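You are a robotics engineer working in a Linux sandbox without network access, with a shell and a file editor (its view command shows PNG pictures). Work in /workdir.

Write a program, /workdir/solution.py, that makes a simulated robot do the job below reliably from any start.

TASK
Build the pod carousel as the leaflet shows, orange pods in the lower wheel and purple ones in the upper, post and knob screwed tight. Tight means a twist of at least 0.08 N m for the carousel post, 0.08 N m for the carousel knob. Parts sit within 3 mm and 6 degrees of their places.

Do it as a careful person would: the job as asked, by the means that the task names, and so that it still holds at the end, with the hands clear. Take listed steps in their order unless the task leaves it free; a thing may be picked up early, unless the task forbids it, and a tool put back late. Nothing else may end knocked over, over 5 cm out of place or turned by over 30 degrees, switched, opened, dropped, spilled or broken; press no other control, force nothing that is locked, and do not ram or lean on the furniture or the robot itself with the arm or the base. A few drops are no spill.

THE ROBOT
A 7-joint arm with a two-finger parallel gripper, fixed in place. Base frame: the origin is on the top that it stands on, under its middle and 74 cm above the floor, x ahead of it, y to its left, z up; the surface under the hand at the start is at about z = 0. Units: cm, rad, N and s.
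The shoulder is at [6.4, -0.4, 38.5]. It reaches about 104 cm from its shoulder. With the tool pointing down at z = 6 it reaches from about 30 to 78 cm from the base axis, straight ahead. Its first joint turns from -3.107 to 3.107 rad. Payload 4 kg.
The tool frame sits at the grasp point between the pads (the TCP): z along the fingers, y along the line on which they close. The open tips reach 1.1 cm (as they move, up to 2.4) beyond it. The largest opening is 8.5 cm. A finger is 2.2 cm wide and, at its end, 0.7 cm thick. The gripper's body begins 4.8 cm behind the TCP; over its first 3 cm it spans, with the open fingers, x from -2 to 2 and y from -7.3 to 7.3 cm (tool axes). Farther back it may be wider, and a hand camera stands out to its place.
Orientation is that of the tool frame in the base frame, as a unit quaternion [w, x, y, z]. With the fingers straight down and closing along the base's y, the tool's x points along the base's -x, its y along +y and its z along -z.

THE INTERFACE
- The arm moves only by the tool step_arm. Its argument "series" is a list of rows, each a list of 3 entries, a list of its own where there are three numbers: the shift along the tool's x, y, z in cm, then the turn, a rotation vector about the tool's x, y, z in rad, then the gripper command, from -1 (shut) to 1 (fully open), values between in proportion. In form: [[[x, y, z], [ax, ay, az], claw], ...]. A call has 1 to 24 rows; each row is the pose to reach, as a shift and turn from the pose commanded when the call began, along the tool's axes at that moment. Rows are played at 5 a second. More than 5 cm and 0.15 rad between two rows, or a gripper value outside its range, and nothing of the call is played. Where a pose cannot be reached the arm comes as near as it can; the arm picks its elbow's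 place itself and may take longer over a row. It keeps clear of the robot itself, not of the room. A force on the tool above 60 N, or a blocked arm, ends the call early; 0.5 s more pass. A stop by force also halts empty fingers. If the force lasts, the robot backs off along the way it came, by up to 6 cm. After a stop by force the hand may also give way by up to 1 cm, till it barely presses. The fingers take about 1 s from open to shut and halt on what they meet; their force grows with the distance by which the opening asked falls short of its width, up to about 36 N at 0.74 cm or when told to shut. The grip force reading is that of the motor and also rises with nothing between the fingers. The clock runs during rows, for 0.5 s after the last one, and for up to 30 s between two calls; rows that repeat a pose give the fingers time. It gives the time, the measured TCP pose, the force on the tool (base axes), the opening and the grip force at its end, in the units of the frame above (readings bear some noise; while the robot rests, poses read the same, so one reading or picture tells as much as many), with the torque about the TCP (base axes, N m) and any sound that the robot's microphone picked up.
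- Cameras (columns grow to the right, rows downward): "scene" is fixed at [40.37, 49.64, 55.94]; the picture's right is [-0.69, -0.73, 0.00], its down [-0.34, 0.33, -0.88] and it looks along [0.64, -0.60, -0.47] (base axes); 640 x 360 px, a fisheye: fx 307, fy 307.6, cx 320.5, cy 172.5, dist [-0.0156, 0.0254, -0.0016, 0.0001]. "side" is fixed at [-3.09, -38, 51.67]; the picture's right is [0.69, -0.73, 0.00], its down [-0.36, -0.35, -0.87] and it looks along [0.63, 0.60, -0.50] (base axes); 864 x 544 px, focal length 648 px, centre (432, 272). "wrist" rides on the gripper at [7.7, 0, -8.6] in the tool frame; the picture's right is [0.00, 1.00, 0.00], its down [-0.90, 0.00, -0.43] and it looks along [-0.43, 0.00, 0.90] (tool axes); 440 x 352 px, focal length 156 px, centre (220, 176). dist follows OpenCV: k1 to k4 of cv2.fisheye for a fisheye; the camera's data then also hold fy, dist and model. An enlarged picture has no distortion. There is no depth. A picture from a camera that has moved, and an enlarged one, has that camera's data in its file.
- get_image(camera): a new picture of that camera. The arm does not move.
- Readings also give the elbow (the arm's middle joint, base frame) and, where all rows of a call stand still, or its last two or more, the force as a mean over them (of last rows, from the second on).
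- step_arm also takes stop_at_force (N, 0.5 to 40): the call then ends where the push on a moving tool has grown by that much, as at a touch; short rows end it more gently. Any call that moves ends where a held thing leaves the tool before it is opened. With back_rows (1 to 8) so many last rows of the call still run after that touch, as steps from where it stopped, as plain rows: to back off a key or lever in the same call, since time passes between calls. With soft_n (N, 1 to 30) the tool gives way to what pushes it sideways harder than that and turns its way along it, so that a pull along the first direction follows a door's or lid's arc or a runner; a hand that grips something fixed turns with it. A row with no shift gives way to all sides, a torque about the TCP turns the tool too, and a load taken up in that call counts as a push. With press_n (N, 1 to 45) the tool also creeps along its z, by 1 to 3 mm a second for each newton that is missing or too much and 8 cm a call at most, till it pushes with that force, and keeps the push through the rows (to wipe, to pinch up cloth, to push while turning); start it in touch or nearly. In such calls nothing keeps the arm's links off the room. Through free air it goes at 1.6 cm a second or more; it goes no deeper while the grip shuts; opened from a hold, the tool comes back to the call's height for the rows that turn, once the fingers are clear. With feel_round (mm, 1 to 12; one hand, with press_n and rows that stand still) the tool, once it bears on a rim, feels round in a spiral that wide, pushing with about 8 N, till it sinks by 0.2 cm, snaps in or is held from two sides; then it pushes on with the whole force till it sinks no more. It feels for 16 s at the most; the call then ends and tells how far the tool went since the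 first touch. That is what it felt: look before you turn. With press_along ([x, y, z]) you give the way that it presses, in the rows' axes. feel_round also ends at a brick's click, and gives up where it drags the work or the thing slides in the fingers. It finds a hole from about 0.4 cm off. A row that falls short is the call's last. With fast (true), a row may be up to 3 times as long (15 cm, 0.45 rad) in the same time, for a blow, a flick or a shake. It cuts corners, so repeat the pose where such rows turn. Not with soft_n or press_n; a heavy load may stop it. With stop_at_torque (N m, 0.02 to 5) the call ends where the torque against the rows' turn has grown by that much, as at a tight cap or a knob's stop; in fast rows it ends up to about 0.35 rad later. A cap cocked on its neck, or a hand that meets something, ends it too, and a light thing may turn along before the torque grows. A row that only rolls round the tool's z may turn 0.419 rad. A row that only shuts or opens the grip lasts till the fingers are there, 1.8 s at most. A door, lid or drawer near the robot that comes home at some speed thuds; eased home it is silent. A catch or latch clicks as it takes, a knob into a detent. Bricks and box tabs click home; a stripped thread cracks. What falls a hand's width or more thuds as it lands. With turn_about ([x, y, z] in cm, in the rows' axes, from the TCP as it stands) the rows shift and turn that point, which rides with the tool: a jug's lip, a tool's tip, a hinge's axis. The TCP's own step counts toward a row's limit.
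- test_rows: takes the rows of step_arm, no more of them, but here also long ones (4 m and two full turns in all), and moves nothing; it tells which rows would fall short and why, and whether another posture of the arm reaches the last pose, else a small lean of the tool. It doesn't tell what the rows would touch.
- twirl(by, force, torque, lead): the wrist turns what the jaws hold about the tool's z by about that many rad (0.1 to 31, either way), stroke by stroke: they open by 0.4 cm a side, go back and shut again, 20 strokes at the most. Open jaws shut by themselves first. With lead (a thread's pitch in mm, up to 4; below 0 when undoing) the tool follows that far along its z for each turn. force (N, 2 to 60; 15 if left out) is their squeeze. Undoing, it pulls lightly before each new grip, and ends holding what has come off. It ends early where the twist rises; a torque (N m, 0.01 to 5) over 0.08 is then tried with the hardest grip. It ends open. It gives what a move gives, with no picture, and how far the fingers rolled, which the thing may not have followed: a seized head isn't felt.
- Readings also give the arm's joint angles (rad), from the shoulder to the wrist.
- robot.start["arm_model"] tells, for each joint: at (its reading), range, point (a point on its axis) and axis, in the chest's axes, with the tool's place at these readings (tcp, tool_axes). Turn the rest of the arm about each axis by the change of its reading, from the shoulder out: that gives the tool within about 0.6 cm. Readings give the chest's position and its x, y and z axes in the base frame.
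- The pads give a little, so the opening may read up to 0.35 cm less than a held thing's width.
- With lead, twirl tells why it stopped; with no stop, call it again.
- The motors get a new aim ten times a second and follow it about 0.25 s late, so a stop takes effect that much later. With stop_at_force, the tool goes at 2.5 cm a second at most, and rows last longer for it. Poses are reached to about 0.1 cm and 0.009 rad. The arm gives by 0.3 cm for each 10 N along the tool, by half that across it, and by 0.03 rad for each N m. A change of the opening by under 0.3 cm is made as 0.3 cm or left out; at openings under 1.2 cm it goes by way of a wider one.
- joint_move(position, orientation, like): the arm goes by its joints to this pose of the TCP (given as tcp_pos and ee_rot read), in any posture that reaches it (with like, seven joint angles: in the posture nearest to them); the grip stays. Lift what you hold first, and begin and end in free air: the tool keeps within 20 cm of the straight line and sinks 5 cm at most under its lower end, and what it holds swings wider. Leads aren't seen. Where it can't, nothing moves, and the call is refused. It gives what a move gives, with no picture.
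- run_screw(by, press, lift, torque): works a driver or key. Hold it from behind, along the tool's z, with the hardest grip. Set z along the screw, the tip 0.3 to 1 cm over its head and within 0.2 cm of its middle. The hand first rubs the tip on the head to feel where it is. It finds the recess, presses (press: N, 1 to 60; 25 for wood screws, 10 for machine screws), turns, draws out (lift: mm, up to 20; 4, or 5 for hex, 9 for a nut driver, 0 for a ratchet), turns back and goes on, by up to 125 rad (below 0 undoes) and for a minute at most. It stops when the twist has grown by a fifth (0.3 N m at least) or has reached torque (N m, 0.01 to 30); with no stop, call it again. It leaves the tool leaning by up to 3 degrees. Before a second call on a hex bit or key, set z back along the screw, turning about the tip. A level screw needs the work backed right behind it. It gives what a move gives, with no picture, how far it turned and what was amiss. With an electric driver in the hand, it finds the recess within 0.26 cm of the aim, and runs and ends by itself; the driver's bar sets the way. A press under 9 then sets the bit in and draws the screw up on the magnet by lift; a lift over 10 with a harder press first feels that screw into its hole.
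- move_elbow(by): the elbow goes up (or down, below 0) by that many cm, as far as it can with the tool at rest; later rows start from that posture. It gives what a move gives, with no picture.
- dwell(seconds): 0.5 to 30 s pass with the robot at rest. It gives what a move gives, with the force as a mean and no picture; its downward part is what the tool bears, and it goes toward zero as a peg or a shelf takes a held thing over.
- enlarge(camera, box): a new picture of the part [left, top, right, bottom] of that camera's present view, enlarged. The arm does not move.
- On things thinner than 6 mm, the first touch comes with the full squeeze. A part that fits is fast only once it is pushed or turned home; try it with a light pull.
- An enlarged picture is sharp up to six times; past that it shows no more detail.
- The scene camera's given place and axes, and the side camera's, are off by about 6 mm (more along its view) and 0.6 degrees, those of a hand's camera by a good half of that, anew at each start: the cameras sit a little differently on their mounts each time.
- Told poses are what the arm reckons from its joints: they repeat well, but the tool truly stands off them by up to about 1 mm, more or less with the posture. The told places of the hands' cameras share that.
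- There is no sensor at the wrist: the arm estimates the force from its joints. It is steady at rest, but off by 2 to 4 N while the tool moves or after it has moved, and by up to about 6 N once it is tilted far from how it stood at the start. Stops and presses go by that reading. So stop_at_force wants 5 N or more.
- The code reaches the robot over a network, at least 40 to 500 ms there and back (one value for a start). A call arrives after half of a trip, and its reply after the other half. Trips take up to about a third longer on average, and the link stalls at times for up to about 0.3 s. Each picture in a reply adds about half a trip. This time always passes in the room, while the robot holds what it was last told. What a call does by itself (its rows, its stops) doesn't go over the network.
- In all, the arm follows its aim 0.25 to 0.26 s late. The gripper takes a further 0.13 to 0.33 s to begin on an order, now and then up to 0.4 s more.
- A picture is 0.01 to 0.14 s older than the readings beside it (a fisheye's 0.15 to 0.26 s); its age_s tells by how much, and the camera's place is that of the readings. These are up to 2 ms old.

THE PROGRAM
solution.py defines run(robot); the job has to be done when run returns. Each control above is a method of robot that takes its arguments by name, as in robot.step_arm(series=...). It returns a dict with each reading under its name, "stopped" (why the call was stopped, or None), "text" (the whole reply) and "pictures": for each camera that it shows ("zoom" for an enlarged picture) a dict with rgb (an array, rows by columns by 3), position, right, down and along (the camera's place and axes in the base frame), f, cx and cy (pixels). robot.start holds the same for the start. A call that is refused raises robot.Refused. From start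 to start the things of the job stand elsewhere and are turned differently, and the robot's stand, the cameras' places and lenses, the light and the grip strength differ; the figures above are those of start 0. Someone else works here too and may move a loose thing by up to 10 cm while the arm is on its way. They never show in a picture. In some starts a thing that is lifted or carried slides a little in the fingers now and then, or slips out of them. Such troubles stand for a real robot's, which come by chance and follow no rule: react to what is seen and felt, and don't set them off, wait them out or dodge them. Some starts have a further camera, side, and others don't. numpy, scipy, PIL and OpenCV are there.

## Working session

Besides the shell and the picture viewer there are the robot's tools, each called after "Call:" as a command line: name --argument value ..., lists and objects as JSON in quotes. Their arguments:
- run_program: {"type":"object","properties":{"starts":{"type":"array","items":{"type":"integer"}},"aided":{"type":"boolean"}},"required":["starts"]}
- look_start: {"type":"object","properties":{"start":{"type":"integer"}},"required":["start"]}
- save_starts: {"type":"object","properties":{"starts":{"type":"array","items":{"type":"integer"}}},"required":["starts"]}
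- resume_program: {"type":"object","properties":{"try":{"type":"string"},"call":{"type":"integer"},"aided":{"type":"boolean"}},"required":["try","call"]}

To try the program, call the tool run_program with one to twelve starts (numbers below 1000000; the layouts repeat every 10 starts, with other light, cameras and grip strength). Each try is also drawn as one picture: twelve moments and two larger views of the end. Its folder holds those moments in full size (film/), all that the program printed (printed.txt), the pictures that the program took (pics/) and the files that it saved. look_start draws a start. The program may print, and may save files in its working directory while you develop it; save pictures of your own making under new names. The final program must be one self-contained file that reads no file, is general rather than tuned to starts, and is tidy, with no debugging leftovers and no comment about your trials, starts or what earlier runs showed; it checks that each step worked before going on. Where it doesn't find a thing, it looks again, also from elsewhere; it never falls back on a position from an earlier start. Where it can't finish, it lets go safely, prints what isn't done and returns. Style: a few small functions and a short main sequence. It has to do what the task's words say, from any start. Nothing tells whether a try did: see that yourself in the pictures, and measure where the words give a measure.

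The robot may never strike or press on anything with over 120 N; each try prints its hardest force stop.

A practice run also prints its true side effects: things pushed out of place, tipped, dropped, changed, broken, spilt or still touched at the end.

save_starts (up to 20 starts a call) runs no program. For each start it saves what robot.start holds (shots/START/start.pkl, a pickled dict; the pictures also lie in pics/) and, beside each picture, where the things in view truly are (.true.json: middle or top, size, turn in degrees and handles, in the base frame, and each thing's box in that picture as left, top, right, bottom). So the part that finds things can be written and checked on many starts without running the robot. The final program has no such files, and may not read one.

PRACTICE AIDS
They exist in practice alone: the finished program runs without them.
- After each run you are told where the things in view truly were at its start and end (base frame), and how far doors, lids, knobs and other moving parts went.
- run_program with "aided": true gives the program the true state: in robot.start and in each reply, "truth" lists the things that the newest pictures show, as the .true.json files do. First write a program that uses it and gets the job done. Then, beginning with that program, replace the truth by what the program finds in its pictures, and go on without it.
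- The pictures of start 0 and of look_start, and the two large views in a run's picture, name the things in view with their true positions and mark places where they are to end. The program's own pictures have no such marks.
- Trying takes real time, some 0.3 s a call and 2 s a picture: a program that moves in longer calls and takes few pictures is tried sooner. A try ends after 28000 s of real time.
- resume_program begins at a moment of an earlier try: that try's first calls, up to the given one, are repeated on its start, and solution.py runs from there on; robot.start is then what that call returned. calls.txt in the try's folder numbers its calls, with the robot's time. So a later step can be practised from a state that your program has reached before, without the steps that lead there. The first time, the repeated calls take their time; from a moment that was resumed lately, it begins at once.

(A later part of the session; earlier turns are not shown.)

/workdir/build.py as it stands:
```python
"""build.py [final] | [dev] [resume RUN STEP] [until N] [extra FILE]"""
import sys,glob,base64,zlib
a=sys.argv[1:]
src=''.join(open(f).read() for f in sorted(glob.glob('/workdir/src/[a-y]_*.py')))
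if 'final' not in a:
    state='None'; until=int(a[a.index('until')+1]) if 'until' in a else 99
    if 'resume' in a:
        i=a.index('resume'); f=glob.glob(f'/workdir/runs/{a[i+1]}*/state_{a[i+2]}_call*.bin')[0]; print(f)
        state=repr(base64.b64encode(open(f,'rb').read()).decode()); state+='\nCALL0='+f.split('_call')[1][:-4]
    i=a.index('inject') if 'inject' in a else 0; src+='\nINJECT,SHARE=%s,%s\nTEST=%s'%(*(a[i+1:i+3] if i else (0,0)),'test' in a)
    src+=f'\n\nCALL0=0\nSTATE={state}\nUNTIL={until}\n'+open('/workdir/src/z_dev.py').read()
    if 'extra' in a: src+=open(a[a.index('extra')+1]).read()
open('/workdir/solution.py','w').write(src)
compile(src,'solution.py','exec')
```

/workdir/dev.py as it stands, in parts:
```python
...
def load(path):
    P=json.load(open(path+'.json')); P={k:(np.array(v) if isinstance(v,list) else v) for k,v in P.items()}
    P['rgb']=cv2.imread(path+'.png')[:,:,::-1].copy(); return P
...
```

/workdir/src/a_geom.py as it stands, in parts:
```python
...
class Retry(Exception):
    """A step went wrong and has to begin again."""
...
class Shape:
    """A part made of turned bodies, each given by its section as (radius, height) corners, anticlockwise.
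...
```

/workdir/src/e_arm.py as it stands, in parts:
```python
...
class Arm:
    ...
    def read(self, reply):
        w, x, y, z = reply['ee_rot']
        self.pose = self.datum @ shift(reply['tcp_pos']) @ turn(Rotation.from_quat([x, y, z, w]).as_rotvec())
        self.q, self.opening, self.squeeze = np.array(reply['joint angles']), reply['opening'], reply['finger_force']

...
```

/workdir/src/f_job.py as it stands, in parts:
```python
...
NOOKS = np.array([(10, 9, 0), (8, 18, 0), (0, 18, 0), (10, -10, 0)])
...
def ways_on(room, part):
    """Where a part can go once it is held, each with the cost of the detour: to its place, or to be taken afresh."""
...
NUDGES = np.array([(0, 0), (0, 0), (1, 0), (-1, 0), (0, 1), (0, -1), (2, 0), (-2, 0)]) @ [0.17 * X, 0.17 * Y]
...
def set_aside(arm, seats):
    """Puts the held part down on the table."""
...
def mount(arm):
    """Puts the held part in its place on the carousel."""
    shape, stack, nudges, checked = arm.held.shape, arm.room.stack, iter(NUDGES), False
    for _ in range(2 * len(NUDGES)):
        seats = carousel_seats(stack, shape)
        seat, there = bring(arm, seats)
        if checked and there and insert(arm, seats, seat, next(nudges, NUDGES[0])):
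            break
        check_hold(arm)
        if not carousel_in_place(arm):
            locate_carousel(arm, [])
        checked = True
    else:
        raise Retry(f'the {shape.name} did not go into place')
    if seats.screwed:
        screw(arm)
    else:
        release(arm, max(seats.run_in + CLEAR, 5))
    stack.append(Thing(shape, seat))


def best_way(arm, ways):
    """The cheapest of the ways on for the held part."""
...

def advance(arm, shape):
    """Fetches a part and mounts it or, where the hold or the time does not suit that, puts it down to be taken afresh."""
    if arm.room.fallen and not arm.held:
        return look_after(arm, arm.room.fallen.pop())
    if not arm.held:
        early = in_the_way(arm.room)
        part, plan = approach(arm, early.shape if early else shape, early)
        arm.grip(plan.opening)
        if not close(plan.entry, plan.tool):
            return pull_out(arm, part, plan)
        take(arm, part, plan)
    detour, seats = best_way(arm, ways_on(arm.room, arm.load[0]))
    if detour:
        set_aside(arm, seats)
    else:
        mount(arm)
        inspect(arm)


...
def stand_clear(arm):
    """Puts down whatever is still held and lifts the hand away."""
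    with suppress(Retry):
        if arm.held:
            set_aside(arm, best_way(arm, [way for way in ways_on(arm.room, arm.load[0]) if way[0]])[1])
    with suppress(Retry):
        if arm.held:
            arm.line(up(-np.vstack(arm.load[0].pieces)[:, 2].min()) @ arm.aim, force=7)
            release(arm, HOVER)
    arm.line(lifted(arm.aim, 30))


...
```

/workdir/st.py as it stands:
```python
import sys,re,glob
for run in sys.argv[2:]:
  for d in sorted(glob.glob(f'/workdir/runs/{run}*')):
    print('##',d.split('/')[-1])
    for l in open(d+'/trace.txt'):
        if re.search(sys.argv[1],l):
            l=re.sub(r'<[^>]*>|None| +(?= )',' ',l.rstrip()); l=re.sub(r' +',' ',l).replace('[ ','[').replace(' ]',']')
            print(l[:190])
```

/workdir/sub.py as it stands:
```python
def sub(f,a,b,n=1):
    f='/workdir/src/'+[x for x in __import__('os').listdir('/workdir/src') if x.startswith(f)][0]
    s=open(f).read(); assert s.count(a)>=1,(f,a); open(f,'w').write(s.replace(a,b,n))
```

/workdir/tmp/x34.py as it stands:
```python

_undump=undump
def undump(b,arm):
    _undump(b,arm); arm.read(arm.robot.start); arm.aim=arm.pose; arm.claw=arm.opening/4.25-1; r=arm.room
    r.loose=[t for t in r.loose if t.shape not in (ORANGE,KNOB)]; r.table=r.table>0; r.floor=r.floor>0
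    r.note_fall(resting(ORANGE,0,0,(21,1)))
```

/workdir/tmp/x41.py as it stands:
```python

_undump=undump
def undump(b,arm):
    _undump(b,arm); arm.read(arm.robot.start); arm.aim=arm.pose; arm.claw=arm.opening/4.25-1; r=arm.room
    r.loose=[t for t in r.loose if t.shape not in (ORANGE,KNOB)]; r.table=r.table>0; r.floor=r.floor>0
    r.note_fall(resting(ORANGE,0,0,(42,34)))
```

Call:
resume_program --try "runs/015_start41" --call 231 --aided true

```text
start 41: the program ran to its end; ended at 636 s after 74 calls; force stops 0; side effects: none; picture: runs/018_start41/film.png
truly, at the start (base frame, cm): carousel foot middle [51.3, 12.0, 1.4], turned -141.0 degrees; brass bearing middle [78.1, 23.0, 0.6], turned -4.0 degrees; spacer sleeve middle [26.1, -8.9, 2.2], turned -101.0 degrees; pod wheel middle [67.2, 11.3, 1.2], turned -90.0 degrees; hazelnut coffee pod middle [80.3, 44.6, 2.2], turned -35.0 degrees; hazelnut coffee pod middle [47.6, 26.4, 2.2], turned -31.0 degrees; hazelnut coffee pod middle [47.4, 42.7, 2.2], turned -48.0 degrees; hazelnut coffee pod middle [62.1, 42.2, 2.2], turned 44.0 degrees; pod wheel middle [50.9, -5.0, 1.2], turned -90.0 degrees; espresso coffee pod middle [22.8, 19.1, 2.2], turned 87.0 degrees; espresso coffee pod middle [27.1, 3.2, 2.2], turned -122.0 degrees; espresso coffee pod middle [44.5, -23.1, 2.2], turned 160.0 degrees; espresso coffee pod middle [26.1, -20.2, 2.2], turned 141.0 degrees; carousel post middle [36.3, 21.4, 1.1], turned 175.0 degrees; carousel knob middle [60.5, 29.4, 1.5], turned 136.0 degrees; nylon bush middle [20.1, -27.2, 0.5], turned -135.0 degrees
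truly, at the end (base frame, cm): carousel foot middle [51.3, 11.9, 1.4], turned -142.0 degrees; brass bearing middle [51.3, 11.8, 3.8], turned -52.0 degrees; spacer sleeve middle [26.1, -8.9, 2.2], turned -101.0 degrees; pod wheel middle [67.2, 11.3, 1.2], turned -90.0 degrees; hazelnut coffee pod middle [55.1, 8.2, 7.0], turned 2.0 degrees; hazelnut coffee pod middle [47.4, 8.1, 7.0], turned -87.0 degrees; hazelnut coffee pod middle [55.1, 15.8, 7.0], turned -115.0 degrees; hazelnut coffee pod middle [47.4, 15.6, 7.0], turned 49.0 degrees; pod wheel middle [51.3, 11.8, 5.6], turned -45.0 degrees; espresso coffee pod middle [22.8, 19.1, 2.2], turned 87.0 degrees; espresso coffee pod middle [27.1, 3.2, 2.2], turned -122.0 degrees; espresso coffee pod middle [44.5, -23.1, 2.2], turned 160.0 degrees; espresso coffee pod middle [26.1, -20.2, 2.2], turned 141.0 degrees; carousel post middle [51.3, 11.9, 8.4], turned -97.0 degrees; carousel knob middle [52.5, 26.9, 1.5], turned 40.0 degrees; carousel leaflet middle [72.5, -10.3, 13.3], turned -135.0 degrees
calls 292 pics 15 time 636.0 cpu 12
```

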